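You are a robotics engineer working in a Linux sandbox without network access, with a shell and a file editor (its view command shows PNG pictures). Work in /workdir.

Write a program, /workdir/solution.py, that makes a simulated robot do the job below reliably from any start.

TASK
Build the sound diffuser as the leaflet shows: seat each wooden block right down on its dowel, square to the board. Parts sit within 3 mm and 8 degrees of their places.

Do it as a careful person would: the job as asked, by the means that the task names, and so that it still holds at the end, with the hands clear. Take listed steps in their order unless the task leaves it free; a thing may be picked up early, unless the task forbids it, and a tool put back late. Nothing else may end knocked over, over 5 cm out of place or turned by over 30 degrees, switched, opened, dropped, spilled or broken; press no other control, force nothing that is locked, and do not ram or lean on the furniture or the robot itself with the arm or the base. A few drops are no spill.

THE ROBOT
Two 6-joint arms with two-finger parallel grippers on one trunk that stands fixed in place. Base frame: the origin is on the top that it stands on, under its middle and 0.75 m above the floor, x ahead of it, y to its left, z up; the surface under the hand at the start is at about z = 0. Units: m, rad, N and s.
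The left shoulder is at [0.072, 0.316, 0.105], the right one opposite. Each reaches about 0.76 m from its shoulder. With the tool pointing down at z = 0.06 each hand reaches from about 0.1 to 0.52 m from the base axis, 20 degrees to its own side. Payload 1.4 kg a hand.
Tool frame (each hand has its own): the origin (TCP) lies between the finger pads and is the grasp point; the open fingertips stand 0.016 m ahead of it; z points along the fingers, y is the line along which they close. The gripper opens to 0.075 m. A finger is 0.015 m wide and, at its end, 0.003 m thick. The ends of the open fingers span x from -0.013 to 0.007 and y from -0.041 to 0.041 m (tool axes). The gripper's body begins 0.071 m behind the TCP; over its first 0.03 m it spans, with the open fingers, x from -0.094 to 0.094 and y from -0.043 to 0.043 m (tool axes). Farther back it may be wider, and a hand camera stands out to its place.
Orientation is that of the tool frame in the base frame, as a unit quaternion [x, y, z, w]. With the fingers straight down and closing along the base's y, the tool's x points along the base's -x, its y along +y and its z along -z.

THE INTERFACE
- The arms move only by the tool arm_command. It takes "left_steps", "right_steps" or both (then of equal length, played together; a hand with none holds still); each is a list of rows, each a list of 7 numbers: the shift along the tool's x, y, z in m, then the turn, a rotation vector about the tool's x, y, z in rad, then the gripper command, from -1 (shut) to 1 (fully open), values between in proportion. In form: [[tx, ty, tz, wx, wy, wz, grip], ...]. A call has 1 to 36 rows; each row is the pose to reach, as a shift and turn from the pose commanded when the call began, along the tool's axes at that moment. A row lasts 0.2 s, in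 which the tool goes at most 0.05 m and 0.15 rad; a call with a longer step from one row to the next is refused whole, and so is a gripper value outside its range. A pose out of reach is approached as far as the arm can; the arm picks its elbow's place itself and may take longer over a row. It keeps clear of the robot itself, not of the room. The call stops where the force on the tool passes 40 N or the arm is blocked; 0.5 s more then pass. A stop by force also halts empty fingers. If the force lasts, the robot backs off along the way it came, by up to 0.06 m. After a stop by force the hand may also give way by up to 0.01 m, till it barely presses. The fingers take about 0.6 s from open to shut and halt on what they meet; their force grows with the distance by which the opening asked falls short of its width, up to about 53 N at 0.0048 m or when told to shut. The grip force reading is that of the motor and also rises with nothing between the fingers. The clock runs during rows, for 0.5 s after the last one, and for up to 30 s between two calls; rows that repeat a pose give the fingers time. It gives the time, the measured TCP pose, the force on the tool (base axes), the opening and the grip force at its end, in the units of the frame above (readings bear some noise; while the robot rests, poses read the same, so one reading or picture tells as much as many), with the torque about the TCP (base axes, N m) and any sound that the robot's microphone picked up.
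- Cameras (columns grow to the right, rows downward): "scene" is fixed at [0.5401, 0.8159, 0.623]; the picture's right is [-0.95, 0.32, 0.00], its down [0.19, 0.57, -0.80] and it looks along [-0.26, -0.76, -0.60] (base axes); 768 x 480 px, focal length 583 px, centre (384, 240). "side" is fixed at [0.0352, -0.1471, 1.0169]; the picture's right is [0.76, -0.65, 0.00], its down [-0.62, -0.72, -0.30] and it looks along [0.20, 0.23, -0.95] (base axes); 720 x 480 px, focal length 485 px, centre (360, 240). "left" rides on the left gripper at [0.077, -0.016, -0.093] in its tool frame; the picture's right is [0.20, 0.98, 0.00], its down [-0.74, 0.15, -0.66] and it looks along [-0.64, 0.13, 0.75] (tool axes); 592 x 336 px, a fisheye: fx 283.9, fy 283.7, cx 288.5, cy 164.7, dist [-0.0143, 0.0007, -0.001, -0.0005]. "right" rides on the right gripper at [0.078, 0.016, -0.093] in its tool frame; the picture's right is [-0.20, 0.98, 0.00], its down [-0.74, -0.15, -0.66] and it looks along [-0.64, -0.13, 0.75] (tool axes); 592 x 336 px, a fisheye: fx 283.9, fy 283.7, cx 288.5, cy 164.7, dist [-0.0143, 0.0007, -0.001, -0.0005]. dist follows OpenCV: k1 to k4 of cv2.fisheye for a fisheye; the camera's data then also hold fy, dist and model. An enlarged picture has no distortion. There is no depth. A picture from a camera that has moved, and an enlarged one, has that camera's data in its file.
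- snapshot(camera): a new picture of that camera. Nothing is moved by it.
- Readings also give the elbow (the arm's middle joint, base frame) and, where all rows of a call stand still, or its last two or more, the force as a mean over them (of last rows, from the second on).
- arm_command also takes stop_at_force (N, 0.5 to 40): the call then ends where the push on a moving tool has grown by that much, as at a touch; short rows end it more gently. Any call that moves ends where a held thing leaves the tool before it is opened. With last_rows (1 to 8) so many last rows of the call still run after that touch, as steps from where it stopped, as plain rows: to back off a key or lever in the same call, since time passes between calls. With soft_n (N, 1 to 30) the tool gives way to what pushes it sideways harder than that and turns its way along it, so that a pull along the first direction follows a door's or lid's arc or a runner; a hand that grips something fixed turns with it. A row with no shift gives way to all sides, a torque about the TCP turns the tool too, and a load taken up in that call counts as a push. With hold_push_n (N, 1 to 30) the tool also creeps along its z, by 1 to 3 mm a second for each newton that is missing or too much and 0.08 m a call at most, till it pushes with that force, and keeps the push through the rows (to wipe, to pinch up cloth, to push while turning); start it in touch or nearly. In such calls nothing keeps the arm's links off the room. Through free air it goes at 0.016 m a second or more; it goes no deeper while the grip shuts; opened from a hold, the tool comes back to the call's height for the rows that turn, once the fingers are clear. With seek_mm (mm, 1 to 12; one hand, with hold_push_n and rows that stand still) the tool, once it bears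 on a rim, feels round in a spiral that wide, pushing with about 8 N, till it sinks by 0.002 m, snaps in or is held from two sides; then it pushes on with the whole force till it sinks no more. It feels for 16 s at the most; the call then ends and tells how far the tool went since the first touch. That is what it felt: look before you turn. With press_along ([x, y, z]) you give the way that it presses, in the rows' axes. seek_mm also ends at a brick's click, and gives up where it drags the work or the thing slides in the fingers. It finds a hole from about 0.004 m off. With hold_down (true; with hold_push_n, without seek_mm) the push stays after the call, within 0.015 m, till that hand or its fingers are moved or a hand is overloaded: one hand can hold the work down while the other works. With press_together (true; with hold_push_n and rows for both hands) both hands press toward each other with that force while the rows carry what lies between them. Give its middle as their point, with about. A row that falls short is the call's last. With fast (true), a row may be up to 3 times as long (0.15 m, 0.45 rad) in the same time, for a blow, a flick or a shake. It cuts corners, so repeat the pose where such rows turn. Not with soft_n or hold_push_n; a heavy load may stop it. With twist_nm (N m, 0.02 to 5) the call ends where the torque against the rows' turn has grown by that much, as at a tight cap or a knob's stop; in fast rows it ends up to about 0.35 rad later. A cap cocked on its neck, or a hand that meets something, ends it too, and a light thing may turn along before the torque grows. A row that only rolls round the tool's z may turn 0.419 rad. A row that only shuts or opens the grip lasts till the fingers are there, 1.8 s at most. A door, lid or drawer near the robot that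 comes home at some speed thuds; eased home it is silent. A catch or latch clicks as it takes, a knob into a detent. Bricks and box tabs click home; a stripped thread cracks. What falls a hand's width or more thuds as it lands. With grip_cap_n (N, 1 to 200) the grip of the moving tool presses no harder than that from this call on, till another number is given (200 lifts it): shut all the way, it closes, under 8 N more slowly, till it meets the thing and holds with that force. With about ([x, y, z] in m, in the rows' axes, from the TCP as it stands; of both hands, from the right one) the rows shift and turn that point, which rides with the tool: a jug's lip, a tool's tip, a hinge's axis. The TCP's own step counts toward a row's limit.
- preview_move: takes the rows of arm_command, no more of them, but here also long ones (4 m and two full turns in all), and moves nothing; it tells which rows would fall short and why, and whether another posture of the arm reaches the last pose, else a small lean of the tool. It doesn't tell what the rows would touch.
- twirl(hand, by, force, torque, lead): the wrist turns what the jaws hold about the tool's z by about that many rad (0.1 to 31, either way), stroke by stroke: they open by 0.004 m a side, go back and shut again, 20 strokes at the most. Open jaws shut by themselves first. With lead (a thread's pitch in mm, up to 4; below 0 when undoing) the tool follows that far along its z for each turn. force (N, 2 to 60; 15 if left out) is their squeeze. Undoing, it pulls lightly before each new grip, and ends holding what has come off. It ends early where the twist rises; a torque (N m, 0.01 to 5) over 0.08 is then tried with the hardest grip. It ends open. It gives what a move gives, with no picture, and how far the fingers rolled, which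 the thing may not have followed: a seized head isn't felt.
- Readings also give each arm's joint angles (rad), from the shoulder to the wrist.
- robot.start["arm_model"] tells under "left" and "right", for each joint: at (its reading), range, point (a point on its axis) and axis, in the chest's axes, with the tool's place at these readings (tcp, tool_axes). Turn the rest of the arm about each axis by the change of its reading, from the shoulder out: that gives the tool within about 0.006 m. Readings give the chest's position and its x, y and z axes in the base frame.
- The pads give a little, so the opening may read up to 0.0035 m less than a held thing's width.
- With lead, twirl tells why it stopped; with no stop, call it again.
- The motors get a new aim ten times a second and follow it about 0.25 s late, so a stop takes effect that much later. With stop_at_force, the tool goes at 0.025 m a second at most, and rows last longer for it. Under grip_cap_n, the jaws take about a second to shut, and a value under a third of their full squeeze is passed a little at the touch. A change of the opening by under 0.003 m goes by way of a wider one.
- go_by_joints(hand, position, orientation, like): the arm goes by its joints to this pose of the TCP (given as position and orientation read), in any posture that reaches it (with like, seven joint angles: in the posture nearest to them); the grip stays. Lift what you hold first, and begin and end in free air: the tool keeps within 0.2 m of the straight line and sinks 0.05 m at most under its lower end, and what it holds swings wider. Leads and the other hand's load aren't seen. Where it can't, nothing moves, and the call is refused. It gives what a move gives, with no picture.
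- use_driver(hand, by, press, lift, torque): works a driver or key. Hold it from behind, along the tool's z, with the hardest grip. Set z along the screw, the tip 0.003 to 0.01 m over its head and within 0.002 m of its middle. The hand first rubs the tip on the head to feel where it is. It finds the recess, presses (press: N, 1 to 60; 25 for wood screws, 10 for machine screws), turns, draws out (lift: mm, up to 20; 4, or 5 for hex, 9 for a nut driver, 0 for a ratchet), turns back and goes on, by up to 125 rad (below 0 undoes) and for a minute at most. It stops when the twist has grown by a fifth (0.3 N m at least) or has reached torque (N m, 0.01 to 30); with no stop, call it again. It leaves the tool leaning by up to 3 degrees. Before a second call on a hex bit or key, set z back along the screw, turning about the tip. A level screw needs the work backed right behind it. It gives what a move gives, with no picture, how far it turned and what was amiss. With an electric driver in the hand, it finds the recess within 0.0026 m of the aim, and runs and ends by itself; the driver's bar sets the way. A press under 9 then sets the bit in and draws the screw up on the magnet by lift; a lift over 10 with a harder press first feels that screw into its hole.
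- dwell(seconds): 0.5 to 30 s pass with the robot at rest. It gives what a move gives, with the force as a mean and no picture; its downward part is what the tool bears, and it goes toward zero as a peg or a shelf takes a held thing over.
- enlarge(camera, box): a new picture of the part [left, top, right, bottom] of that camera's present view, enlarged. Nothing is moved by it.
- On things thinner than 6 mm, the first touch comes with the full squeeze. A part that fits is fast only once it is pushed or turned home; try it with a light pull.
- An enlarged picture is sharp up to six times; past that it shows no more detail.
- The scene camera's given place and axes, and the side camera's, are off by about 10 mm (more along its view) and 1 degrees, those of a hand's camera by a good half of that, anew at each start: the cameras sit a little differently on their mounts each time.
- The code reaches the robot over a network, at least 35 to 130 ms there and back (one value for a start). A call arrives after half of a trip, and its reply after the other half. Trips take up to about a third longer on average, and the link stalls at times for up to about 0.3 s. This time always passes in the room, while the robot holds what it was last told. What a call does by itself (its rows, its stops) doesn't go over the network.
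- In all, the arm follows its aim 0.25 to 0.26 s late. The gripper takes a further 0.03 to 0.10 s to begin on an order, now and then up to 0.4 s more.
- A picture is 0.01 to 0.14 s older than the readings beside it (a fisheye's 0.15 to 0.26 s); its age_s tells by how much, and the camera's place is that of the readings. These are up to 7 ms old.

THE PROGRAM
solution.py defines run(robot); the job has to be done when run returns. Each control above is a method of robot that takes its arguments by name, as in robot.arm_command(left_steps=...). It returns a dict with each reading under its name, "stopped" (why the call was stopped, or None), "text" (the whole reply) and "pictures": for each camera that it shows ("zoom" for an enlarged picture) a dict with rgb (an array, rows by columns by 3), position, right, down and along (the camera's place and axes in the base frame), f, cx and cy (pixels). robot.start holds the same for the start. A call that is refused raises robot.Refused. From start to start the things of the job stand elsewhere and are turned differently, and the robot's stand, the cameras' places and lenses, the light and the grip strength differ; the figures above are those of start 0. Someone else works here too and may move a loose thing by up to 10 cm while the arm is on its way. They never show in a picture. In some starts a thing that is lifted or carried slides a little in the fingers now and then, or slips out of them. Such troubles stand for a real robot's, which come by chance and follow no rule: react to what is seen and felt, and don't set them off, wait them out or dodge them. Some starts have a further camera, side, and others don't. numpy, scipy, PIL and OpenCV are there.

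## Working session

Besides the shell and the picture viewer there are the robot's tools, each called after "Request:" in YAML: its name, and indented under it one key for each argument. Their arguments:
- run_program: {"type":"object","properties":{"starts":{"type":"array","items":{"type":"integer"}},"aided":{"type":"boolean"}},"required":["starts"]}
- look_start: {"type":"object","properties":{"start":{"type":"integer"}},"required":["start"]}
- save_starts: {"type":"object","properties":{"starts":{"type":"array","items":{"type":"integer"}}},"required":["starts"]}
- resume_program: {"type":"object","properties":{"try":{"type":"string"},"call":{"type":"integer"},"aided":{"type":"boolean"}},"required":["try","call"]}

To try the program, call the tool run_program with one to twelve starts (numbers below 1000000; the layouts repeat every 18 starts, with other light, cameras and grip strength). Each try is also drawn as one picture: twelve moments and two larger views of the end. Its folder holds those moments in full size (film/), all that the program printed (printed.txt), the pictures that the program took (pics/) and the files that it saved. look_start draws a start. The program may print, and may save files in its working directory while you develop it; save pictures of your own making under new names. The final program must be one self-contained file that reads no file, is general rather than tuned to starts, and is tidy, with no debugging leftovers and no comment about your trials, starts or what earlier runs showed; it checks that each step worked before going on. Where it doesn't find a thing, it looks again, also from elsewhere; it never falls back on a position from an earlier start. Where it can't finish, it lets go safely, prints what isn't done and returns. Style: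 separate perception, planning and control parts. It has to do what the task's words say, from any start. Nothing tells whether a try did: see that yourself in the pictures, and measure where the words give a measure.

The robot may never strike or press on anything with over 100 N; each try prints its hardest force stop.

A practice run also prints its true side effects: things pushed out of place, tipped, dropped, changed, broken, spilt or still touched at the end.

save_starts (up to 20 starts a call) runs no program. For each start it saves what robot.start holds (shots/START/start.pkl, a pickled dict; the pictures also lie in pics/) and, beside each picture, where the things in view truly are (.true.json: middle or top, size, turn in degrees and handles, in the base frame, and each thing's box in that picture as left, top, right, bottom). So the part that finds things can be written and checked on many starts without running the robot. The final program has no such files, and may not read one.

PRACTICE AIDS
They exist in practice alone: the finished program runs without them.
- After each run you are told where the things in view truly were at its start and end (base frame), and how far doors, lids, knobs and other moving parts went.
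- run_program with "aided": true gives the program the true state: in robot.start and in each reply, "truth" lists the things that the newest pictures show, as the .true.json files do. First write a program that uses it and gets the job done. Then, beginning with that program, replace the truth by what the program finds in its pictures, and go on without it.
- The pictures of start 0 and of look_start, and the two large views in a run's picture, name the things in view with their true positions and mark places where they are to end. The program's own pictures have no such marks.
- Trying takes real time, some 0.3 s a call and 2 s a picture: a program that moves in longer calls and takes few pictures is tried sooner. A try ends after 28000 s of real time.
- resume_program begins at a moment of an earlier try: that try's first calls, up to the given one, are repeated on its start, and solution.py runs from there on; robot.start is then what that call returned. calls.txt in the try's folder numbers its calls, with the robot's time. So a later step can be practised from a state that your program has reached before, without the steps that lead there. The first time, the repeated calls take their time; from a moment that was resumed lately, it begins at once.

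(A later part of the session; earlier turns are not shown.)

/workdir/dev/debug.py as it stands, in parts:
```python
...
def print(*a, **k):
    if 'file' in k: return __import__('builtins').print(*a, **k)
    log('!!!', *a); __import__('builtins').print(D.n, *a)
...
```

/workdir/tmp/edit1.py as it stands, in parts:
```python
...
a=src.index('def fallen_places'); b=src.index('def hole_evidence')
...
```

```bash
cd /workdir && cat parts/30_finding.py
```

```text
# ======================================================================================
# Perception: finding the board, the blocks and the fingers
# ======================================================================================

# Brightness, red over green and green over blue, as logarithms and against the bare table:
# the usual value and its spread.
COLOURS = {"table": ((-0.05, 0.00, 0.00), (0.16, 0.030, 0.045)),
           "shade": ((-0.55, 0.02, 0.02), (0.28, 0.045, 0.060)),
           "board": ((-0.35, -0.16, -0.26), (0.28, 0.030, 0.040)),
           "strip": ((-0.25, 0.81, -0.15), (0.30, 0.150, 0.060)),
           "short top": ((0.42, -0.08, -0.02), (0.15, 0.050, 0.055)),
           "short side": ((-0.72, 0.07, 0.16), (0.28, 0.040, 0.080)),
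           "medium top": ((-0.10, 0.32, 0.47), (0.20, 0.065, 0.160)),
           "medium side": ((-1.15, 0.47, 0.74), (0.33, 0.070, 0.180)),
           "long top": ((-0.25, -0.63, -0.24), (0.30, 0.120, 0.045)),
           "long side": ((-1.25, -0.55, -0.14), (0.30, 0.140, 0.080)),
           "longest top": ((-0.55, 0.14, -0.04), (0.20, 0.050, 0.050)),
           "longest side": ((-1.55, 0.27, 0.14), (0.28, 0.060, 0.085))}
WORK_AREA = (-0.04, 0.68, -0.66, 0.70)
STANDING = doubt([0.01, 0.01, 1e-5], [1e-3, 1e-3, 10])


def table_grid(step, area=WORK_AREA):
    x, y = np.meshgrid(np.arange(area[0], area[1], step), np.arange(area[2], area[3], step), indexing="ij")
    return np.stack([x, y, np.zeros_like(x)], -1)


def tones(view):
    logs = np.log(cv2.GaussianBlur(np.float32(view.rgb), (0, 0), 0.8) + 4)
    return np.dstack([logs.mean(2), logs[..., 0] - logs[..., 1], logs[..., 1] - logs[..., 2]])


def table_tone(views):
    """The colour of the bare table to one camera."""
    found = [np.array([[4.7, 0.27, 0.3]])]
    for view in views:
        pixels = view.project(table_grid(0.01, (0.06, 0.48, -0.36, 0.40)))
        values = sample(tones(view), pixels[view.shows(pixels)])
        found.append(values[(np.abs(values - [4.8, 0.27, 0.33]) < [0.9, 0.17, 0.22]).all(1)])
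    return np.median(np.vstack(found), axis=0)


def classify(view, table):
    """Give the view, for every material, a picture of how likely each pixel shows it (0 to 255)."""
    values = (tones(view) - table).astype(np.float32)
    odds = {}
    for name, (usual, spread) in COLOURS.items():
        distance = (((values - np.float32(usual)) / np.float32(spread)) ** 2).sum(2)
        odds[name] = (1 + distance / 6) ** -4.5 / np.float32(np.prod(spread)) ** 0.5
    total = sum(odds.values()) + 0.03
    odds["table"] = odds["table"] + odds["shade"]
    odds.update({kind: odds[kind + " top"] + odds[kind + " side"] for kind in LENGTHS})
    materials = "table", "board", "strip", "short top", *LENGTHS
    view.colours = {name: np.uint8(255 * odds[name] / total) for name in materials}
    view.colours["dark"] = np.uint8(255 * np.clip(-0.6 - 2.5 * values[..., 0], 0, 1))


def likelihood(view, material, points):
    pixels = view.project(points)
    return sample(view.colours[material], pixels) / 255 * view.shows(pixels, 0)


def align(view, bodies, span, others=()):
    """Turn the view by up to `span` radians to where most of the bodies' edges meet the picture's."""
    logs = np.log(view.smooth + 15)
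    gx, gy = cv2.Sobel(logs, -1, 1, 0) / 8, cv2.Sobel(logs, -1, 0, 1) / 8
    doubled = np.dstack([(gx * gx - gy * gy).sum(2), (2 * gx * gy).sum(2)])
    size = np.linalg.norm(doubled, axis=2, keepdims=True) + 1e-9
    doubled *= np.minimum(np.sqrt(size), 0.08) / size
    for reach, count in ((span, 17), (span / 5, 9)):
        edges = Edges(view, bodies, others, spacing=10)
        if len(edges.owner) < 10:
            return
        points, _, normals = edges.seen()
        wanted = np.column_stack([normals[:, 0] ** 2 - normals[:, 1] ** 2, 2 * normals[:, 0] * normals[:, 1]])
        angles = np.linspace(-reach, reach, count)
        field = cv2.GaussianBlur(doubled, (0, 0), max(1.0, 0.6 * view.f * (angles[1] - angles[0])))
        turns = turn(list(itertools.product(angles, angles, angles[::2])))
        scores = [(sample(field, view.pixels(view.local(points) @ some)) * wanted).sum((1, 2))
                  for some in np.array_split(turns, 6)]
        view.pose = view.pose @ frame(turns[np.concatenate(scores).argmax()])


def find_board(view):
    """The board's pose by this view's own camera data; or None."""
    view.pose = view.given.copy()
    places = table_grid(0.006, (0.15, 0.58, -0.42, 0.45)).reshape(-1, 1, 3)
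    ticks = np.arange(-2, 3) * PITCH
    ring = [[*xy, 0] for t in (-0.09, 0.09) for s in (-0.12, 0.12) for xy in ((s, t), (t, s))]
    marks = (("board", 1.0, [[x, y, BOARD_TOP] for x in ticks for y in ticks]),
             ("board", -0.5, ring),
             ("strip", 0.3, [[STRIP[0] + 0.004, y, BOARD_TOP] for y in ticks[1:4]]),
             ("short top", 0.3, [[*xy, DOWEL_TOP] for xy in CELLS.values()]))
    scores = sum(weight * likelihood(view, material, places + points).mean(1) for material, weight, points in marks)
    for _ in range(3):
        place = places[scores.argmax()]
        if scores.max() < 0.25:
            break
        scores[np.linalg.norm(places - place, axis=2)[:, 0] < 0.03] = 0
        for yaw in (0.0, -0.2, 0.2):
            board = Board(upright(place[0], yaw))
            view.pose = view.given.copy()
            align(view, [board], 0.012 / norm(view.eye - place))
            edges = fit(view, [board], {board: doubt(0.02, 5)}, reaches=(12, 8, 6, 4, 2.5))
            board.pose, view.pose = view.given @ inverse(view.pose) @ board.pose, view.given.copy()
            count, share = edges.support()
            if count > 0.6 * edges.total[0] and share > 0.72 and lean_of(board.pose) < 0.17:
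                return board.pose
    return None


def colour_share(view, block, others):
    """How much of the block's faces shows its colour, over the points that nothing hides."""
    eye = carry(inverse(block.pose), view.eye)
    points, weights = [], []
    for axis, sign in itertools.product(range(3), (-1, 1)):
        facing = (sign * eye[axis] - block.half[axis]) / norm(eye)
        if facing > 0:
            face = np.array(list(itertools.product([sign], *[(-0.7, -0.25, 0.25, 0.7)] * 2)))
            points.append(np.roll(face, axis, axis=1) * block.half)
            weights.append(np.full(16, facing))
    if not points:
        return 0.0
    points, weights = carry(block.pose, np.vstack(points)), np.concatenate(weights)
    weights *= view.shows(view.project(points))
    for other in others:
        weights *= ~other.hides(view.eye, points)
    return float(likelihood(view, block.kind, points) @ weights / max(weights.sum(), 1e-6))


def outline_contrast(view, half, rotation, places):
    """For a box at each of many places: how much the colour changes across its edges."""
    eye = (view.eye - places.mean(0)) @ rotation
    points, tangents, _ = box_outline(half, eye, 0.014 / norm(eye)) @ rotation.T
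    across = 0.003 * unit(np.cross(tangents, points + places.mean(0) - view.eye))
    sides = [view.project(places[:, None] + points + sign * across) for sign in (-1, 1)]
    change = np.log((sample(view.smooth, sides[0]) + 12) / (sample(view.smooth, sides[1]) + 12))
    return (np.minimum(np.linalg.norm(change, axis=2), 0.45) * view.shows(sides[0])).mean(1) / 0.45


def block_guesses(view, kind, known):
    """Likely poses of a block of this kind standing on the table that the known bodies leave unexplained."""
    half = Block(kind, None).half
    places = table_grid(0.004).reshape(-1, 3) + UP * half[2]
    places = places[likelihood(view, kind, places + UP * half[2]) > 0.3]
    places = places[np.linalg.norm(places - view.eye, axis=1) < 0.003 * view.f]
    for body in known:
        places = places[~body.hides(view.eye, places + UP * half[2], 0.001)]
    probes = np.array([[x, y, half[2]] for x in (-0.011, 0.011) for y in (-0.011, 0.011)] + [[0, 0, 0]])
    colour = likelihood(view, kind, places[:, None] + probes).mean(1)
    places, colour = places[colour > 0.4], colour[colour > 0.4]
    guesses = []
    tiles = np.floor(places[:, :2] / 0.05) @ [1000, 1]
    for tile in np.unique(tiles):
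        here = tiles == tile
        for rotation in turn(np.outer(np.radians(np.arange(0, 90, 9)), UP)):
            scores = outline_contrast(view, half, rotation, places[here]) * np.sqrt(colour[here])
            guesses.append((scores.max(), frame(rotation, places[here][scores.argmax()])))
    return [(score, Block(kind, pose)) for score, pose in guesses if score > 0.33]


def evidence(view, block, others):
    """The share of the block's outline in sight, the share of that which is there, and its colour share."""
    edges = Edges(view, [block], others, spacing=4)
    if len(edges.owner) < 12:
        return 0.0, 0.0, 0.0
    edges.search(3)
    count, share = edges.support(tolerance=1.5)
    return count / edges.total[0], share, colour_share(view, block, others)


def credit(view, block, others):
    """How much a view speaks for a block, or against it."""
    in_sight, share, colour = evidence(view, block, others)
    return in_sight * (share + min(colour, 0.6) - 0.9) * min(1.0, view.f * WIDTH / norm(block.top - view.eye) / 30)


def table_round(view, block, others):
    """How much of what shows round a block is the table."""
    ways = np.linspace(0, 2 * np.pi, 24, endpoint=False)
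    radius = norm((np.abs(block.pose[:3, :3]) @ block.half)[:2]) + 0.005
    points = block.pose[:3, 3] * [1, 1, 0] + radius * np.column_stack([np.cos(ways), np.sin(ways), 0 * ways])
    clear = view.shows(view.project(points))
    for body in [block, *others]:
        clear &= ~body.hides(view.eye, points)
    return float(likelihood(view, "table", points)[clear].mean()) if clear.sum() > 3 else 1.0


def find_blocks(view, known, kinds=tuple(LENGTHS)):
    """The blocks standing on the table that a located view shows besides the known bodies."""
    guesses = sorted((guess for kind in kinds for guess in block_guesses(view, kind, known)),
                     key=lambda guess: -guess[0])
    found, tried = [], []
    for _, block in guesses:
        others = list(known) + found
        place = block.pose[:3, 3].copy()
        if (sum(kind == block.kind and norm(place - at) < 0.015 for kind, at in tried) >= 2
                or any(body.hides(view.eye, place[None] * [1, 1, 2], -0.002)[0] for body in others)):
            continue
        tried.append((block.kind, place))
        size = view.f * WIDTH / norm(place - view.eye)
        fit(view, [block], {block: STANDING}, others, (np.clip(size / 8, 3, 14), np.clip(size / 16, 3, 7), 2.5))
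        in_sight, share, colour = evidence(view, block, others)
        if (in_sight > 0.55 and share > 0.7 and colour > 0.5 and table_round(view, block, others) > 0.3
                and not any(overlap(block, body) for body in others)):
            found.append(block)
    return found


def overlap(block, body):
    return box_distance(*body.boxes[0], carry(block.pose, box_skin(block.half * 0.8))).min() < 0


def likeness(view, kind, poses, others, blur):
    """For a block at each of many poses: how well its edges and its colour agree with the picture, where
    nothing hides them, looking `blur` metres to each side of an edge."""
    half, axes = Block(kind, None).half, np.eye(3)
    marks = [(share * axes[along] + s * axes[along - 1] + t * axes[along - 2], axes[along], s * axes[along - 1],
              t * axes[along - 2])
             for along, s, t, share in itertools.product(range(3), (-1, 1), (-1, 1), (-0.55, 0.55))]
    corners, tangents, *faces = np.transpose(marks, (1, 0, 2))
    points, back = carry(poses, corners * half), transposed(poses[:, :3, :3])
    rays = unit(points - view.eye)
    facing = sum(((face @ back) * rays).sum(2) < 0 for face in faces)
    across = np.cross(tangents @ back, rays)
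    weights = (facing > 0) * np.linalg.norm(across, axis=2) * (tangents @ half)
    across = unit(across) * np.sign((across * (sum(faces) @ back)).sum(2, keepdims=True))
    inside, outside = view.project(points - blur * across), view.project(points + blur * across)
    weights *= view.shows(inside) & view.shows(outside)
    for other in others:
        weights[weights > 0] *= ~other.hides(view.eye, points[weights > 0])
    change = np.linalg.norm(np.log((sample(view.smooth, inside) + 12) / (sample(view.smooth, outside) + 12)), axis=2)
    within, without = (sample(view.colours[kind], pixels) / 255 for pixels in (inside, outside))
    sharp = np.tanh(change / 0.35) * (0.3 + 0.7 * within)
    scores = np.where(facing == 1, sharp + within - 0.5 * without - 0.7, 0.5 * (sharp + within + without) - 0.7)
    return (scores * weights).sum(1) / half.sum() / 6


def colour_votes(views, kind, known, grid):
    """For each place of a grid: how much the views show a colour of this kind there that no known block explains."""
    votes, counts = np.zeros(grid.shape[:3]), np.ones(grid.shape[:3])
    for view in views:
        clear = view.shows(view.project(grid))
        for body in known:
            beyond = 2.0 if getattr(body, "kind", None) == kind else 1.0
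            clear[clear] = ~body.hides(view.eye, view.eye + beyond * (grid[clear] - view.eye))
        votes += clear * likelihood(view, kind, grid)
        counts += clear
    return ndimage.uniform_filter(votes / counts, 3)


class Swarm:
    """Breeds poses for a block of some kind toward those that all the views bear out."""

    FLAT, FREE = np.array([0.6, 0.6, 0, 0, 0, 25]), np.repeat([0.6, 25], 3)  # how the offspring differ
    BLURS = 0.006, 0.005, 0.004, 0.003, 0.002, 0.0015

    def __init__(self, views, kind, known, area):
        self.views, self.kind, self.board, self.blocks = views, kind, known[0], known[1:]
        self.chance, self.length = np.random.default_rng(0), LENGTHS[kind]
        heights = np.arange(0.004, BOARD_TOP + self.length + WIDTH, 0.008)
        self.grid = table_grid(0.008, area)[:, :, None] + np.outer(heights, UP)
        self.votes = colour_votes(views, kind, known, self.grid)

    def rate(self, poses, blur):
        others = [block for block in self.blocks
                  if np.linalg.norm(poses[:, :2, 3] - block.pose[:2, 3], axis=1).min() < 0.15]
        return sum(likeness(view, self.kind, poses, others, blur) for view in self.views)

    def breed(self, poses, freedom, size):
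        for blur, children in zip(self.BLURS, (16, 30, 60, 120, 240, size)):
            best = poses[np.argsort(-self.rate(poses, blur))[:size // children]]
            poses = np.repeat(best, size // len(best), 0)
            poses = nudged(poses, self.chance.normal(size=(len(poses), 6)) * blur * freedom)
        return best[0]

    def flat_guesses(self):
        """The best few poses that stand, and that lie, on the table or on the board."""
        votes = self.votes[:, :, 1:5].max(2)
        likely = votes > 0.12
        for tilt, height in ((0.0, self.length / 2), (np.pi / 2, WIDTH / 2)) if likely.any() else ():
            count = min(30 * likely.sum(), 6000)
            places = self.chance.choice(self.grid[likely, 0], count, p=votes[likely] / votes[likely].sum())
            places += self.chance.uniform(-0.004, 0.004, places.shape)
            places[:, 2] = height + BOARD_TOP * (box_distance(*self.board.boxes[0], places) < 0)
            poses = frame(turn(np.outer(self.chance.uniform(0, np.pi, count), UP)) @ turn([0, tilt, 0]), places)
            scores = self.rate(poses, self.BLURS[0])
            for _ in range(4):
                near = (np.linalg.norm(places - places[scores.argmax()], axis=1) < 0.025) & np.isfinite(scores)
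                if near.any():
                    yield self.breed(poses[near], self.FLAT, 300)
                scores[near] = -np.inf

    def free_guesses(self):
        """The best pose of any attitude at each of the places with the most votes."""
        votes, places = self.votes.ravel().copy(), self.grid.reshape(-1, 3)
        for _ in range(3):
            if votes.max() < 0.2:
                return
            near = np.linalg.norm(places - places[votes.argmax()], axis=1) < 0.02 + self.length / 2
            middles = self.chance.choice(places[near & (votes > 0.7 * votes.max())], 6000)
            rotations = Rotation.from_quat(self.chance.normal(size=(6000, 4))).as_matrix()
            yield self.breed(frame(rotations, middles), self.FREE, 2400)
            votes[near] = 0


def find_strayed(views, kind, known, area):
    """A block of this kind in any attitude over an area, from located views; or None."""
    swarm = Swarm(views, kind, known, area)
    standing = [block.pose for view in views for block in find_blocks(view, known, [kind])]
    credits = {}
    for pose in [*standing, *swarm.flat_guesses(), *swarm.free_guesses()]:
        block = Block(kind, pose)
        block.doubt, block.way_up, block.proven = doubt(0.002, 3), 0.0, False
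        for view in views:
            block.doubt = fit(view, [block], {block: block.doubt}, known, (4, 2.5)).doubts[block] + doubt(0.0004, 0.4)
        if block.skin[:, 2].min() > -0.005 and not any(overlap(block, body) for body in known):
            credits[block] = sum(credit(view, block, known) for view in views)
    best = max(credits, key=credits.get, default=None)
    if best is None or credits[best] < 0.5:
        return None
    best.loosen(0.002, 3)
    in_sight, shares, _ = np.transpose([evidence(view, best, known) for view in views])
    return best if shares @ in_sight > 0.62 * in_sight.sum() else None


def hole_evidence(view, block, others):
    """How strongly a view says that the hole is at the block's foot (above zero) or at its top (below)."""
    eye = carry(inverse(block.pose), view.eye)
    end = np.sign(eye[2])
    size = view.f * 2 * DOWEL_RADIUS * (abs(eye[2]) - block.half[2]) / norm(eye) ** 2
    ways = np.linspace(0, 2 * np.pi, 12, endpoint=False)
    ring = np.column_stack([np.cos(ways), np.sin(ways), 0 * ways])
    points = carry(block.pose, np.vstack([0.0025 * ring, 0.009 * ring]) + end * block.half * UP)
    pixels = view.project(points)
    if size < 5 or not view.shows(pixels).all() or any(body.hides(view.eye, points).any() for body in others):
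        return 0.0
    inner, outer = np.log(sample(view.smooth, pixels).mean(1) + 5).reshape(2, -1)
    return -end * np.clip((np.percentile(outer - inner, 25) - 0.15) / 0.12, -1, 1) * min(size / 12, 1)


def find_slide(view, block, pinch, others):
    """Where a held block is now if it has slid between the pads, as it does mostly downward; else None."""
    down = unit(np.cross(pinch[:3, 1], np.cross(-UP, pinch[:3, 1])))
    edges = Edges(view, [block], others, spacing=8)
    points, _, normals = edges.seen()
    across = np.abs(edges.placed()[1] @ pinch[:3, 1]) > 0.7  # only such edges tell much about a slide
    weights = np.where(across, 1.0, 0.5)
    for other in others:
        weights *= ~other.hides(view.eye, points + 0.012 * down)
    if weights[across].sum() < 5:
        return None
    slides = np.array(list(itertools.product(np.arange(-8, 9) * 0.0007, np.arange(-5, 24) * 0.0007,
                                             np.radians(np.arange(-12, 13) * 0.8))))
    twists = slides @ block_diag([np.cross(down, pinch[:3, 1]), down], pinch[:3, 1])
    moves = nudged(pinch, twists) @ inverse(pinch)
    pixels = view.project(carry(moves, points))
    logs = np.log(view.smooth + 12)
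    change = np.linalg.norm(sample(logs, pixels + 1.6 * normals) - sample(logs, pixels - 1.6 * normals), axis=2)
    wooden = sample(np.maximum(view.colours[block.kind], view.colours["dark"]), pixels - 2.5 * normals) / 255
    contrast = np.where(view.shows(pixels), np.tanh(change / 0.35) * (0.3 + 0.7 * wooden) + 0.5 * (wooden - 1), 0.5)
    unusual = np.abs(slides[:, 0]) / 0.05 + np.maximum(-slides[:, 1], 0) / 0.05 + np.abs(slides[:, 2]) / 1.2
    scores = contrast @ weights / weights.sum() - unusual
    still = (np.abs(slides) < [0.001, 0.001, 0.02]).all(1)
    return moves[scores.argmax()] @ block.pose if scores.max() > scores[still].max() + 0.04 else None


class Fingers:
    """The outline of the two fingers as their hand's camera sees them, in the tool frame."""

    # x, y beyond half the opening, z
    OUTER = np.array([[0.0057, 0.0029, 0.0153], [0.0057, 0.0074, -0.0112], [0.0057, 0.0188, -0.0392]])
    INNER = np.array([[-0.0043, -0.0001, 0.0143], [-0.0333, 0.0008, -0.0192]])
    END = np.array([[0.0046, 0.0005, 0.0157], [0.0046, 0.0025, 0.0157]])
    ROOT = np.array([[0.0057, 0.033, -0.072], [0.0057, 0.002, -0.072], [-0.09, 0.033, -0.072], [-0.09, 0.002, -0.072]])

    def __init__(self, opening):
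        self.opening, self.pose = opening, np.eye(4)

    def on_side(self, points, side):
        return (points + [0, self.opening / 2, 0]) * [1, side, 1]

    def outline(self, eye, pixel):
        lines = ((self.OUTER[:2], 7), (self.OUTER[1:], 7), (self.INNER, 9), (self.END, 3))
        parts = []
        for side, (ends, count) in itertools.product((1, -1), lines):
            start, end = self.on_side(ends, side)
            parts += [[start + (end - start) * (k + 0.5) / count, unit(end - start), np.zeros(3)] for k in range(count)]
        return np.array(parts).transpose(1, 0, 2)

    def hides(self, eye, points, grow=0.0):
        return np.zeros(len(points), bool)

    def mask_in(self, view, mount, margin):
        """Leave the gripper out of its own camera's picture."""
        pieces = [self.on_side(np.vstack(rows), side) for side in (1, -1)
                  for rows in ((self.OUTER[:2], self.INNER, self.END), (self.OUTER[1:], self.INNER[1:], self.ROOT))]
        pieces.append(np.array(list(itertools.product((0.02, -0.1), (-0.06, 0.06), (-0.071, -0.16)))))
        view.mask([carry(inverse(mount), piece) for piece in pieces], margin * view.f / 0.11)


def find_mount(pictures, mount, opening):
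    """The hand camera's true place in the tool frame, from pictures of the same part of its view; or None.

    The fingers are the only dark thing that stays put, so the brightest of the pictures shows them best.
    """
    view = View({**pictures[0], "rgb": np.max([picture["rgb"] for picture in pictures], axis=0)})
    view.pose = mount
    fingers = Fingers(opening)
    points, tangents, _ = fingers.outline(None, None)
    pixels = view.project(points)
    inward = np.vstack([finger.mean(0) - finger for finger in np.split(pixels, 2)])
    normals = unit(view.project(points + 1e-4 * tangents) - pixels)[:, ::-1] * [1, -1]
    normals *= np.sign((normals * inward).sum(1))[:, None] * 0.0012 * view.f / 0.11
    steps = np.arange(-0.018, 0.0181, 0.0015)
    shifts = np.array(list(itertools.product(steps, repeat=3)))
    pixels = view.project(points + shifts[:, None])
    brightness = np.log(view.smooth.mean(2) + 10)
    contrast = np.clip(sample(brightness, pixels - normals) - sample(brightness, pixels + normals), -0.6, 0.6)
    fingers.pose = upright(shifts[contrast.mean(1).argmax()])
    edges = fit(view, [fingers], {fingers: doubt(0.005, 0.01)}, reaches=(4, 2.5))
    return shifted(mount, -fingers.pose[:3, 3]) if edges.support()[1] > 0.75 else None
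```

```bash
cd /workdir && ls runs; for s in 48 53 38; do echo "=== $s"; grep -n "DROPPED\|find_strayed\|SWEEP\|!!!\|truth" runs/023_start$s/log.txt | cut -c1-230 | tail -22; done
```

```text
010_start18
010_start20
010_start22
010_start23
010_start25
010_start27
010_start29
010_start35
011_start23
012_start23
012_start24
012_start30
012_start32
012_start34
012_start36
013_start23
013_start24
013_start30
013_start32
014_start30
014_start31
014_start32
014_start34
014_start36
014_start37
015_start0
015_start13
016_start39
016_start41
016_start43
016_start44
016_start47
016_start49
016_start50
016_start54
017_start30
018_start30
019_start30
020_start30
021_start30
022_start38
022_start45
022_start46
022_start48
022_start53
022_start68
023_start38
023_start48
023_start51
023_start52
023_start53
023_start55
023_start56
023_start57
=== 48
266:[556 1126s] @@@ DROPPED longest from [433.1  52.4 307.7] tilt -12
267:[556 1126s] !!! injected drop
272:[574 1166s] find_strayed longest 5 views 13s (array([418. ,  -3.1,  38.1]), [0.91, 0.4, 0.0], 'rests', np.False_, [-0.0, np.float64(0.59), np.float64(0.16), np.float64(0.41), np.float64(0.35)], [0.0, 0.0, 0.0, 0.0, 0.0])
280:[587 1207s]    truth longest wooden block [435.  55. 160.] yaw 89.0 tilt 0
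283:[589 1211s]    truth longest wooden block [435.  56.  91.] yaw 90.0 tilt 0
295:[609 1242s]    truth longest wooden block [404. 181. 288.] yaw -88.0 tilt 14
296:[610 1245s]    truth longest wooden block [359. 113. 145.] yaw -91.0 tilt 1
305:[625 1266s] SWEEP ['longest']
311:[646 1315s] find_strayed longest 6 views 21s (array([417.4,  -2.4,  38.5]), [0.92, 0.4, -0.0], 'rests', np.False_, [np.float64(0.2), np.float64(0.21), np.float64(0.1), -0.0, np.float64(0.34), np.float64(0.11)], [0.0, 0.0, 0.0,
312:[646 1315s] SWEEP ['longest']
318:[668 1392s] find_strayed longest 4 views 11s None
324:[688 1449s] find_strayed longest 7 views 21s (array([417.6,  -2.9,  37.7]), [0.91, 0.4, 0.01], 'rests', np.False_, [-0.0, np.float64(0.22), -0.0, np.float64(0.22), np.float64(0.56), np.float64(0.19), np.float64(0.11)], [0.0, 0
325:[688 1449s] SWEEP ['longest']
331:[710 1521s] find_strayed longest 4 views 13s None
337:[729 1570s] find_strayed longest 8 views 27s (array([417.1,  -3.2,  37.7]), [0.92, 0.4, 0.0], 'rests', np.False_, [-0.0, -0.0, np.float64(0.24), np.float64(0.49), np.float64(0.18), np.float64(0.08), np.float64(0.46), np.float6
338:[729 1570s] SWEEP ['longest']
344:[751 1646s] find_strayed longest 4 views 8s None
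350:[770 1697s] find_strayed longest 7 views 15s (array([417.1,  -3.1,  37.9]), [-0.92, -0.4, -0.01], 'rests', np.False_, [-0.0, -0.0, -0.0, np.float64(0.14), np.float64(0.38), np.float64(0.61), np.float64(0.13)], [0.0, 0.0, 0.0, 
351:[770 1697s] SWEEP ['longest']
357:[792 1761s] find_strayed longest 5 views 9s None
363:[812 1812s] find_strayed longest 8 views 20s (array([417.6,  -2.6,  38. ]), [0.92, 0.4, 0.01], 'rests', np.False_, [np.float64(0.1), -0.0, np.float64(0.25), -0.0, np.float64(0.26), np.float64(0.53), np.float64(0.44), np.float6
364:[812 1812s] !!! Not done: no longest block in row 2, column 4.
=== 53
274:[594 1118s]    truth long wooden block [277. 227.  46.] yaw 180.0 tilt 91
294:[642 1205s]    truth long wooden block [298.  -9.  95.] yaw 90.0 tilt 0
312:[677 1251s]    truth longest wooden block [460. 101. 185.] yaw -77.0 tilt 6
313:[678 1254s]    truth longest wooden block [524.  75.  49.] yaw -83.0 tilt 50
314:[678 1254s] @@@ DROPPED longest from [457.8  18.8 243.1] tilt -2
315:[678 1254s] !!! injected drop
320:[695 1277s] find_strayed longest 6 views 15s (array([527.7,  78.2,  48.7]), [-0.76, -0.1, -0.64], 'rests', np.False_, [np.float64(-0.01), np.float64(0.48), np.float64(0.52), np.float64(0.56), np.float64(0.62), np.float64(-0.16
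328:[707 1315s]    truth longest wooden block [445. -53. 108.] yaw -89.0 tilt 0
342:[737 1363s]    truth longest wooden block [382.   2. 292.] yaw -94.0 tilt 27
343:[738 1366s]    truth longest wooden block [360.  12. 146.] yaw -90.0 tilt 0
352:[750 1383s] SWEEP ['longest']
358:[772 1426s] find_strayed longest 7 views 12s (array([528.4,  78.1,  47.6]), [0.76, 0.1, 0.64], 'rests', np.False_, [np.float64(-0.04), np.float64(0.36), -0.0, np.float64(0.12), np.float64(0.17), np.float64(0.51), -0.0], [0.0, 
359:[772 1426s] SWEEP ['longest']
365:[797 1493s] find_strayed longest 4 views 6s None
371:[817 1539s] find_strayed longest 7 views 12s (array([527.3,  78.3,  48.9]), [0.77, 0.11, 0.63], 'rests', np.False_, [-0.0, -0.0, np.float64(0.13), -0.0, np.float64(0.26), np.float64(0.48), -0.0], [0.0, 0.0, 0.0, 0.0, 0.0, 0.0,
372:[817 1539s] SWEEP ['longest']
378:[839 1591s] find_strayed longest 5 views 10s (array([527.8,  77.9,  47.7]), [-0.76, -0.1, -0.64], 'rests', np.False_, [np.float64(0.13), -0.0, np.float64(0.39), np.float64(0.48), -0.0], [0.0, 0.0, 0.0, 0.0, 0.0])
379:[839 1591s] SWEEP ['longest']
385:[861 1645s] find_strayed longest 5 views 8s (array([527.6,  78. ,  47.2]), [-0.77, -0.1, -0.63], 'rests', np.False_, [-0.0, np.float64(0.37), -0.0, np.float64(0.48), -0.0], [0.0, 0.0, 0.0, 0.0, 0.0])
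386:[861 1645s] SWEEP ['longest']
392:[884 1698s] find_strayed longest 5 views 11s (array([527.3,  77.8,  48.8]), [0.76, 0.1, 0.64], 'rests', np.False_, [-0.0, np.float64(0.25), np.float64(0.49), np.float64(0.5), -0.0], [0.0, 0.0, 0.0, 0.0, 0.0])
393:[884 1698s] !!! Not done: no longest block in row 2, column 4.
=== 38
76:[177 364s]    truth longest wooden block [409. 260.  53.] yaw -60.0 tilt 0
88:[196 390s]    truth medium wooden block [446.  -2.  85.] yaw -90.0 tilt 0
102:[222 432s]    truth medium wooden block [355. 116. 168.] yaw 2.0 tilt 14
103:[223 435s]    truth medium wooden block [411. 171.  20.] yaw -75.0 tilt 90
104:[223 435s] @@@ DROPPED medium from [359.3  93.5 174.7] tilt 16
105:[223 435s] !!! injected drop
110:[240 463s] find_strayed medium 5 views 9s (array([421.4, 156.6,  20. ]), [-0.21, 0.98, 0.0], 'rests', True, [np.float64(0.19), np.float64(0.7), np.float64(0.6), np.float64(0.49), -0.0], [0.0, 0.0, 0.0, 0.0, 0.0])
118:[254 497s]    truth medium wooden block [296. -82.  83.] yaw -90.0 tilt 0
133:[278 532s]    truth long wooden block [ 322. -144.  235.] yaw -138.0 tilt 9
134:[279 537s]    truth long wooden block [ 409. -273.   61.] yaw -178.0 tilt 1
137:[285 544s]    truth long wooden block [ 417. -276.   40.] yaw -178.0 tilt 0
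139:[288 548s] SWEEP ['medium']
145:[312 601s] find_strayed medium 5 views 8s (array([421.6, 156.6,  20. ]), [-0.21, 0.98, 0.0], 'rests', True, [np.float64(0.67), -0.0, np.float64(0.55), -0.0, -0.0], [0.0, 0.0, 0.0, 0.0, 0.0])
146:[312 601s] SWEEP ['medium']
152:[331 645s] find_strayed medium 4 views 6s (array([421. , 156.9,  20. ]), [-0.21, 0.98, 0.0], 'rests', True, [-0.0, np.float64(0.56), -0.0, -0.0], [0.0, 0.0, 0.0, 0.0])
153:[331 645s] SWEEP ['medium']
159:[353 698s] find_strayed medium 4 views 7s (array([421.2, 156.6,  20. ]), [-0.2, 0.98, 0.0], 'rests', True, [np.float64(0.67), -0.0, -0.0, -0.0], [0.0, 0.0, 0.0, 0.0])
160:[353 698s] SWEEP ['medium']
166:[375 751s] find_strayed medium 4 views 6s (array([420.9, 156.5,  20. ]), [-0.2, 0.98, 0.0], 'rests', True, [np.float64(0.64), -0.0, -0.0, -0.0], [0.0, 0.0, 0.0, 0.0])
167:[375 751s] SWEEP ['medium']
173:[397 805s] find_strayed medium 5 views 11s (array([421.5, 156.3,  20. ]), [-0.21, 0.98, 0.0], 'rests', True, [np.float64(0.63), np.float64(0.14), np.float64(0.46), np.float64(0.69), -0.0], [0.0, 0.0, 0.0, 0.42, 0.0])
174:[397 805s] !!! Not done: no medium block in row 3, column 1; no long block in row 1, column 1; no long block in row 2, column 3; no long block in row 3, column 4; no long block in row 4, column 2; no longest block in row 1, co
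```

```bash
cd /workdir && ls runs/023_start48 runs/023_start48/film | head -50; cat dev/replay.py; cat tmp/plan.py
```

```text
runs/023_start48:
calls.txt
dbg
fallen141.pkl
fallen221.pkl
fallen308.pkl
fallen328.pkl
fallen344.pkl
fallen443.pkl
fallen574.pkl
fallen646.pkl
fallen668.pkl
fallen688.pkl
fallen710.pkl
fallen729.pkl
fallen751.pkl
fallen770.pkl
fallen792.pkl
fallen812.pkl
film
film.png
loads.pkl
log.txt
pics
printed.txt
rec.pkl
solution.py

runs/023_start48/film:
00_0s.png
01_51s.png
02_111s.png
03_192s.png
04_277s.png
05_442s.png
06_616s.png
07_943s.png
08_1104s.png
09_1294s.png
10_1605s.png
11_1812s.png
# replay.py RUN [upto] : runs the present parts on the recorded replies (by call order), logs to tmp/replay
import sys, pickle, os, glob, resource
sys.path.insert(0, '/workdir/dev')
src = ''.join(open(f).read() for f in sorted(glob.glob('/workdir/parts/*.py'))) + open('/workdir/dev/debug.py').read() + (open(os.environ['EXTRA']).read() if 'EXTRA' in os.environ else '')
open('/workdir/tmp/_rep.py', 'w').write(src); os.environ.setdefault('OMP_NUM_THREADS', '1')
exec(compile(src, '/workdir/tmp/_rep.py', 'exec'))
class End(BaseException): pass
class Replay:
    class Refused(Exception): pass
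    def __init__(s, run, upto=10**9):
        s.start, s.rec = pickle.load(open(f'/workdir/runs/{run}/rec.pkl', 'rb')); s.n = 0; s.upto = upto
    def __getattr__(s, name):
        def call(**k):
            if s.n >= min(len(s.rec), s.upto): raise End
            nm, kk, r = s.rec[s.n]
            if nm != name: log('DIVERGED', s.n, nm, name); raise End
            s.n += 1
            return r
        return call
def replay(run_name, upto=10**9, draw=False):
    D.dir = '/workdir/tmp/replay/' + run_name; D.draw = draw; D.n = 0; D.rec = []
    try: run(Replay(run_name, upto))
    except End: pass
    return D.job
if __name__ == '__main__':
    replay(sys.argv[1], int(sys.argv[2]) if len(sys.argv) > 2 else 10**9, len(sys.argv) > 3)
    sys.stdout.write(f'calls {D.n} peak MB {resource.getrusage(resource.RUSAGE_SELF).ru_maxrss/1024}\n')
import sys; sys.path.insert(0,'/workdir/dev')
from lib import *
class R: pass
def setpose(arm,tool):
    arm.readings[arm.side+'_position']=tool[:3,3]; arm.readings[arm.side+'_orientation']=Rotation.from_matrix(tool[:3,:3]).as_quat()
for n in map(int,sys.argv[1:]):
    r=R(); r.start=pickle.load(open(f'/workdir/shots/{n}/start.pkl','rb'))
    t0=time.time(); job=Job(r); room=job.room
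    room.board,room.blocks=truth_of(n); room.clutter.free[:]=True
    yb=room.board.pose[1,3]; xb=room.board.pose[0,3]
    P=room.clutter.places
    for x,y,rad,h in ((.08,-.375,.03,.065),(.04,-.465,.03,.07),(-.09,-.465,.015,.03),(.03,-.58,.07,.13)):
        room.clutter.free[(np.hypot(P[...,0]-xb-x,P[...,1]-yb-y)<rad)&(P[...,2]<h)]=False
    room.clutter.free[(P[...,0]>xb+.15)&(P[...,1]<yb+.15)&(P[...,2]<.15)]=False
    room.clutter.settle(room.bodies())
    def park(arm):
        h=.9*SIDES[arm.side]; setpose(arm,pointing([*arm.linkage.base+.2*np.array([np.cos(h),np.sin(h)]),.25],h,.6)); arm.readings[arm.side+'_grip_width']=OPEN; arm.asked_opening=OPEN
    for a in job.arms: park(a)
    out=[]; worst=1
    for kind in LENGTHS:
        for _ in range(12):
            if not room.loose(kind): break
            m=job.chooser.next_move(kind)
            if m is None: out.append('NONE'); break
            a=m.arm; park(a.other); b=m.block
            def route(tool):
                global worst
                sp=job.space(a); q=next(sp.routes(a.angles,a.linkage.solve(tool)),None); setpose(a,tool)
                if q is None: return 'X'
                qs=np.vstack([s+np.outer(np.linspace(0,1,20),e-s) for s,e in zip(q,q[1:])]); g=sp.clearances(qs)[0].min(); worst=min(worst,g)
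                return str(len(q)-1)
            r1=route(backed(b.pose@m.grip,HOVER)); setpose(a,shifted(b.pose@m.grip,UP*LIFT))
            room.blocks.remove(b); a.held,a.grip=b,m.grip; a.readings[a.side+'_grip_width']=.04; a.asked_opening=0
            r2=route(shifted(m.goal,way_in(room,b,m.cell)[0] if m.cell else UP*LIFT)@m.grip)
            b.pose,b.cell=m.goal,m.cell; room.blocks.append(b); a.held=None; setpose(a,backed(b.pose@m.grip,.7*HOVER)); a.readings[a.side+'_grip_width']=AJAR; a.asked_opening=OPEN
            out.append(f"{a.side[0]}{np.degrees(np.arccos(-m.grip[2,2]))*np.sign(-m.grip[2,0]):.0f}{'' if m.cell else 'R'}:{m.strain:.1f}/{r1}{r2}")
    print(n,len(room.seated()),f'{time.time()-t0:.0f}s gap {worst*1000:.0f}',' '.join(out),len(job.arms[0].lookouts),flush=True)
```

```bash
cd /workdir && python3 -c "
import cv2,glob,numpy as np
ims=[]
for s in (48,53,38,52):
    f=sorted(glob.glob(f'runs/023_start{s}/film/*.png'))[-1]
    im=cv2.imread(f); print(im.shape); ims.append(cv2.resize(im,(768,480)))
cv2.imwrite('tmp/a.png',np.vstack([np.hstack(ims[:2]),np.hstack(ims[2:])]))
"
```

```text
(400, 640, 3)
(400, 640, 3)
(400, 640, 3)
(400, 640, 3)
```

View /workdir/tmp/a.png

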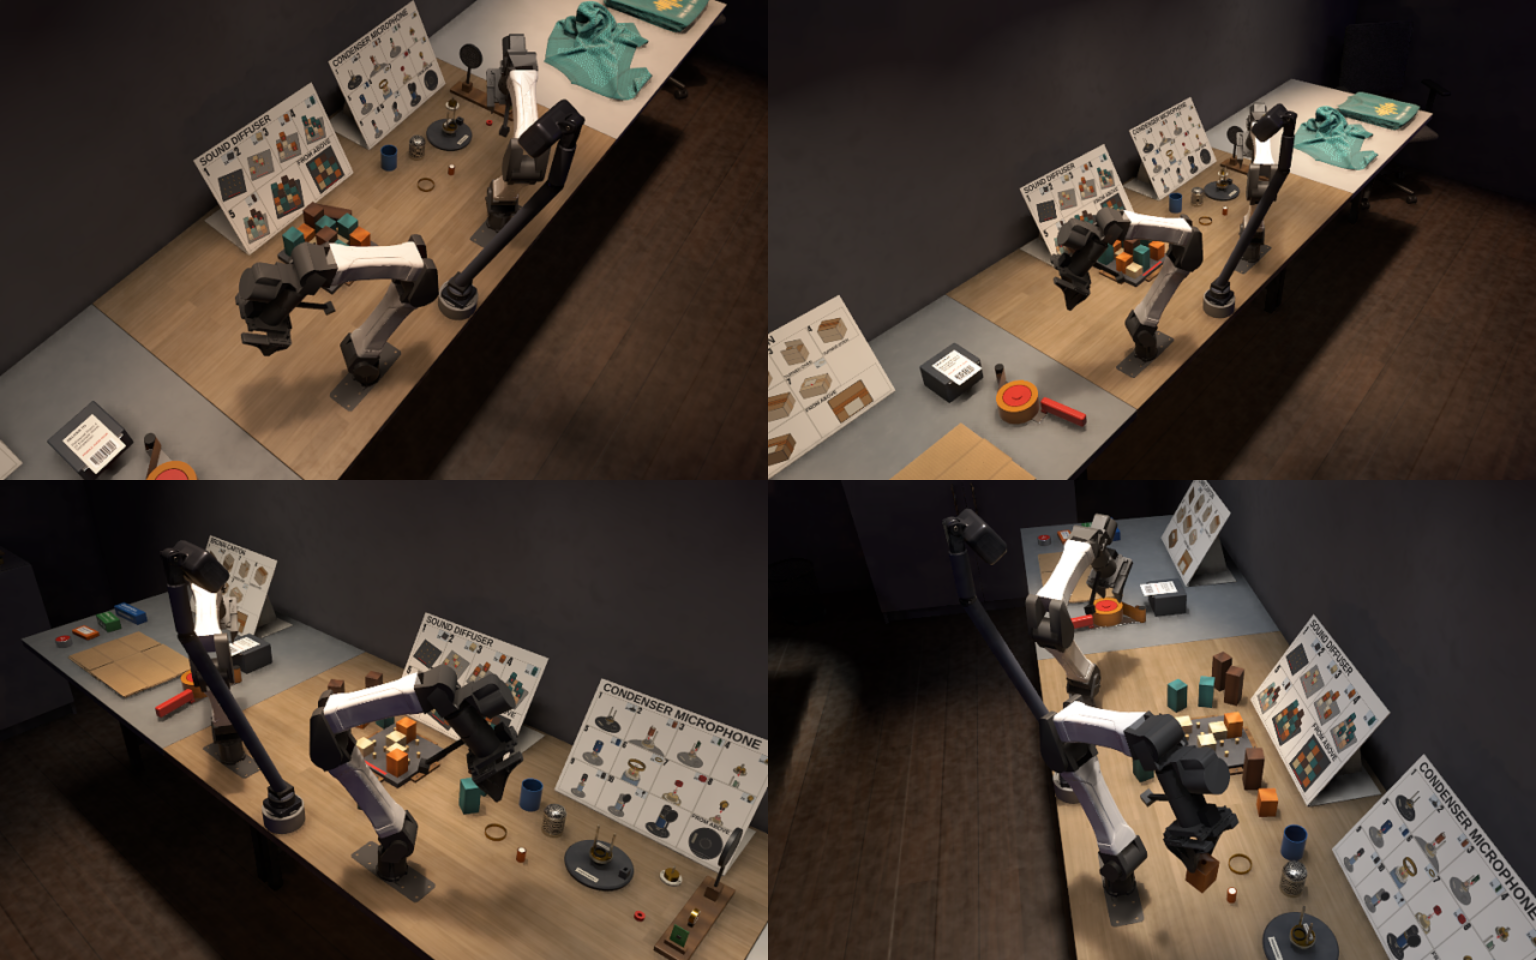

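```bash
cd /workdir && grep -n "TAKE\|!!!\|stopped\|push" runs/023_start52/log.txt | cut -c1-220 | sed -n 1,60p
```

```text
1:[0 0s] !!! side camera hidden
13:[74 188s] === TAKE left short [165.9 212.5   0. ] [ 0.  -0.  23.2] tilt 20  to (1, 1) strain 2.8 heading 91
27:[96 236s] === TAKE right short [ 253.5 -205.4   -0. ] [ 0.   0.  24.9] tilt 18  to (2, 2) strain 0.2 heading 91
45:[130 289s] === TAKE left short [240.1 304.8   0. ] [  0.   -0.  -14.4] tilt 18  to (3, 0) strain 0.3 heading -89
54:[147 323s] !!! injected drop
60:[168 373s] === TAKE left short [252.1 268.4   0. ] [-0.  0. -6.] tilt 0  to (3, 0) strain 1.4 heading -89
64:[176 399s] !!! the left hand did not get the short block
65:[178 402s] === TAKE left short [252.2 268.4  -0. ] [-0. -0. -6.] tilt 0  to (3, 0) strain 4.4 heading -89
69:[186 410s] !!! the left hand did not get the short block
70:[188 413s] === TAKE left short [252.3 268.2  -0. ] [ 0.  0. -6.] tilt 30  to [240. 250.] strain 20.1 heading -135
79:[208 444s] === TAKE left short [240.7 251.   -0. ] [-0.  -0.  43.4] tilt 18  to (3, 0) strain 0.6 heading -89
92:[231 486s] === TAKE left medium [312.6 383.9   0. ] [  0.    0.  -30.8] tilt 18  to (0, 1) strain 0.0 heading 1
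106:[256 528s] === TAKE right medium [ 359.5 -100.6    0. ] [ -0.    0.  -20.7] tilt 34  to (2, 0) strain 1.0 heading 91
116:[273 559s] !!! injected drop
122:[290 588s] === TAKE right medium [ 382.2 -164.4   55. ] [  0.    0.  -28.2] tilt 142 FALLEN z [0.0, 0.0, -1.0] goal z [0.5, 0.87, 0.0] to [ 200. -350.] strain 4.3 heading -120
133:[307 633s]    cmd r 6 [-15.5  -2.   11.9  -0.1   0.3   0.7] {'stop_at_force': 15} F [ 0.  -1.8  0.8] w 39.3 stopped in row 6 (right hand): the force on the tool changed by as much as was asked; the commanded pose now
134:[308 634s]    cmd r 8 [-8.8 -0.8  6.5  0.2 -0.1 -0.3] {'stop_at_force': 15} F [ 0.1 -1.6  0.1] w 39.3 stopped in row 4 (right hand): the force on the tool changed by as much as was asked; the commanded pose now lies 
135:[309 635s]    cmd r 9 [-9.9 -0.9  7.1  0.2 -0.4 -0.5] {'stop_at_force': 15} F [-1.1 -0.2 -0.6] w 39.3 stopped in row 4 (right hand): the force on the tool changed by as much as was asked; the commanded pose now lies 
136:[309 635s] !!! the medium block did not get down to the table
142:[316 644s]    cmd r 8 [-8.8 -0.4  6.3  0.  -0.3 -0.2] {'stop_at_force': 15} F [-0.8  0.1  1.5] w 39.3 stopped in row 5 (right hand): the force on the tool changed by as much as was asked; the commanded pose now lies 
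143:[317 646s]    cmd r 9 [-11.    0.2   6.   -0.4  -0.7  -1. ] {'stop_at_force': 15} F [ 1.7 -1.9 -0.8] w 39.3 stopped in row 5 (right hand): the force on the tool changed by as much as was asked; the commanded pose now
144:[317 646s] !!! the medium block did not get down to the table
150:[324 656s]    cmd r 7 [-8.5 -0.8  4.1 -0.5 -0.2 -0.3] {'stop_at_force': 15} F [ 1.9 -1.4 -1.2] w 39.3 stopped in row 5 (right hand): the force on the tool changed by as much as was asked; the commanded pose now lies 
151:[325 658s]    cmd r 8 [-9.9  0.   5.5 -0.1 -0.5 -0.7] {'stop_at_force': 15} F [ 1.9 -1.9 -1.3] w 39.3 stopped in row 4 (right hand): the force on the tool changed by as much as was asked; the commanded pose now lies 
152:[325 658s] !!! the medium block did not get down to the table
157:[332 668s]    cmd r 7 [-7.5 -0.3  4.6 -0.2 -0.  -0.3] {'stop_at_force': 15} F [ 1.8 -3.6  1.5] w 39.3 stopped in row 5 (right hand): the force on the tool changed by as much as was asked; the commanded pose now lies 
158:[333 669s]    cmd r 8 [-9.  -0.3  5.5 -0.1 -1.  -1. ] {'stop_at_force': 15} F [-0.3 -0.2  0.1] w 39.3 stopped in row 5 (right hand): the force on the tool changed by as much as was asked; the commanded pose now lies 
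159:[333 669s] !!! the medium block did not get down to the table
165:[340 680s]    cmd r 8 [-8.4 -0.2  5.4 -0.2 -0.4 -0.5] {'stop_at_force': 15} F [ 0.4 -1.   1.7] w 39.3 stopped in row 7 (right hand): the force on the tool changed by as much as was asked; the commanded pose now lies 
166:[341 682s]    cmd r 9 [-11.    0.9   5.   -0.5  -1.4  -1.1] {'stop_at_force': 15} F [-0.2  0.   2.3] w 39.3 stopped in row 8 (right hand): the force on the tool changed by as much as was asked; the commanded pose now
167:[341 682s] !!! the medium block did not get down to the table
172:[348 691s]    cmd r 7 [-7.5 -0.5  6.4  0.2 -0.1 -0.3] {'stop_at_force': 15} F [-0.2 -0.7 -0.4] w 39.3 stopped in row 4 (right hand): the force on the tool changed by as much as was asked; the commanded pose now lies 
173:[349 692s]    cmd r 8 [-10.   -0.5   6.1   0.5  -0.6  -0.6] {'stop_at_force': 15} F [-0.1 -3.5 -1.1] w 39.3 stopped in row 5 (right hand): the force on the tool changed by as much as was asked; the commanded pose now
174:[349 692s] !!! the medium block did not get down to the table
181:[359 716s]    cmd r 7 [-8.  -0.5  5.9  0.2 -0.3  0.3] {'stop_at_force': 15} F [ 0.6  3.  -0.8] w 39.3 stopped in row 3 (right hand): the force on the tool changed by as much as was asked; the commanded pose now lies 
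182:[360 717s]    cmd r 8 [-9.2  0.   5.7  0.1 -0.6  0.4] {'stop_at_force': 15} F [-0.1  2.8  0.1] w 39.3 stopped in row 4 (right hand): the force on the tool changed by as much as was asked; the commanded pose now lies 
183:[360 717s] !!! the medium block did not get down to the table
190:[369 739s]    cmd r 7 [-7.8 -0.8  5.6  0.3 -0.4 -0.7] {'stop_at_force': 15} F [ 0.2 -3.5 -1.6] w 39.3 stopped in row 4 (right hand): the force on the tool changed by as much as was asked; the commanded pose now lies 
191:[370 740s]    cmd r 8 [-9.3  0.2  5.   0.2 -0.6 -1. ] {'stop_at_force': 15} F [ 1.3 -2.  -1.3] w 39.3 stopped in row 4 (right hand): the force on the tool changed by as much as was asked; the commanded pose now lies 
192:[370 740s] !!! the medium block did not get down to the table
199:[379 761s]    cmd r 7 [-7.4  0.8  5.7 -0.2 -0.1  0.1] {'stop_at_force': 15} F [ 1.3  2.4 -1. ] w 39.3 stopped in row 5 (right hand): the force on the tool changed by as much as was asked; the commanded pose now lies 
200:[380 762s]    cmd r 8 [-10.   -0.    6.   -0.3  -0.9   0.5] {'stop_at_force': 15} F [ 3.2  1.7 -1.5] w 39.3 stopped in row 5 (right hand): the force on the tool changed by as much as was asked; the commanded pose now
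201:[380 762s] !!! the medium block did not get down to the table
206:[386 770s]    cmd r 7 [-17.6  -2.7  14.6   0.1   0.2   0.1] {'stop_at_force': 15} F [ 0.8  0.6 -0.4] w 39.3 stopped in row 6 (right hand): the force on the tool changed by as much as was asked; the commanded pose now
207:[387 771s] !!! the medium block did not get down to the table
214:[396 793s]    cmd r 8 [-8.7 -0.1  5.3 -0.2 -0.2 -0.4] {'stop_at_force': 15} F [-0.3 -3.1 -2.6] w 39.3 stopped in row 6 (right hand): the force on the tool changed by as much as was asked; the commanded pose now lies 
215:[397 795s]    cmd r 9 [-11.2  -0.4   5.4   0.3  -1.3  -0.8] {'stop_at_force': 15} F [0.1 2.5 2.1] w 39.3 stopped in row 7 (right hand): the force on the tool changed by as much as was asked; the commanded pose now li
216:[397 795s] !!! the medium block did not get down to the table
221:[404 805s]    cmd r 7 [-7.7 -0.5  6.  -0.1 -0.1 -0.2] {'stop_at_force': 15} F [ 1.6 -2.6 -0.5] w 39.3 stopped in row 5 (right hand): the force on the tool changed by as much as was asked; the commanded pose now lies 
222:[405 807s]    cmd r 8 [-10.2   0.9   5.3  -0.4  -1.   -0.8] {'stop_at_force': 15} F [-0.3 -0.7  1.1] w 39.3 stopped in row 6 (right hand): the force on the tool changed by as much as was asked; the commanded pose now
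223:[405 807s] !!! the medium block did not get down to the table
228:[413 816s]    cmd r 7 [-8.1 -1.3  5.   0.1 -0.2 -0.5] {'stop_at_force': 15} F [ 0.6 -1.8  3.7] w 39.3 stopped in row 5 (right hand): the force on the tool changed by as much as was asked; the commanded pose now lies 
229:[414 818s]    cmd r 9 [-11.7  -0.7   5.5  -0.2  -1.7  -1.6] {'stop_at_force': 15} F [-1.5  0.   2.7] w 39.3 stopped in row 5 (right hand): the force on the tool changed by as much as was asked; the commanded pose now
230:[414 818s] !!! the medium block did not get down to the table
235:[421 830s]    cmd r 7 [-7.7 -0.   5.3 -0.1 -0.1 -0.3] {'stop_at_force': 15} F [0.6 0.8 3.7] w 39.3 stopped in row 6 (right hand): the force on the tool changed by as much as was asked; the commanded pose now lies on 
236:[422 832s] !!! the medium block did not get down to the table
241:[429 843s]    cmd r 7 [-7.2 -0.7  6.5  0.1 -0.4 -0.5] {'stop_at_force': 15} F [ 1.4 -2.7  2.2] w 39.3 stopped in row 5 (right hand): the force on the tool changed by as much as was asked; the commanded pose now lies 
242:[430 845s]    cmd r 8 [-8.8 -0.3  5.3 -0.  -0.7 -0.9] {'stop_at_force': 15} F [ 0.7 -1.5  1. ] w 39.3 stopped in row 5 (right hand): the force on the tool changed by as much as was asked; the commanded pose now lies 
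243:[430 845s] !!! the medium block did not get down to the table
248:[438 856s]    cmd r 7 [-7.9 -1.7  5.8  0.2 -0.1 -0.2] {'stop_at_force': 15} F [ 2.5 -3.5  1.2] w 39.3 stopped in row 5 (right hand): the force on the tool changed by as much as was asked; the commanded pose now lies 
```

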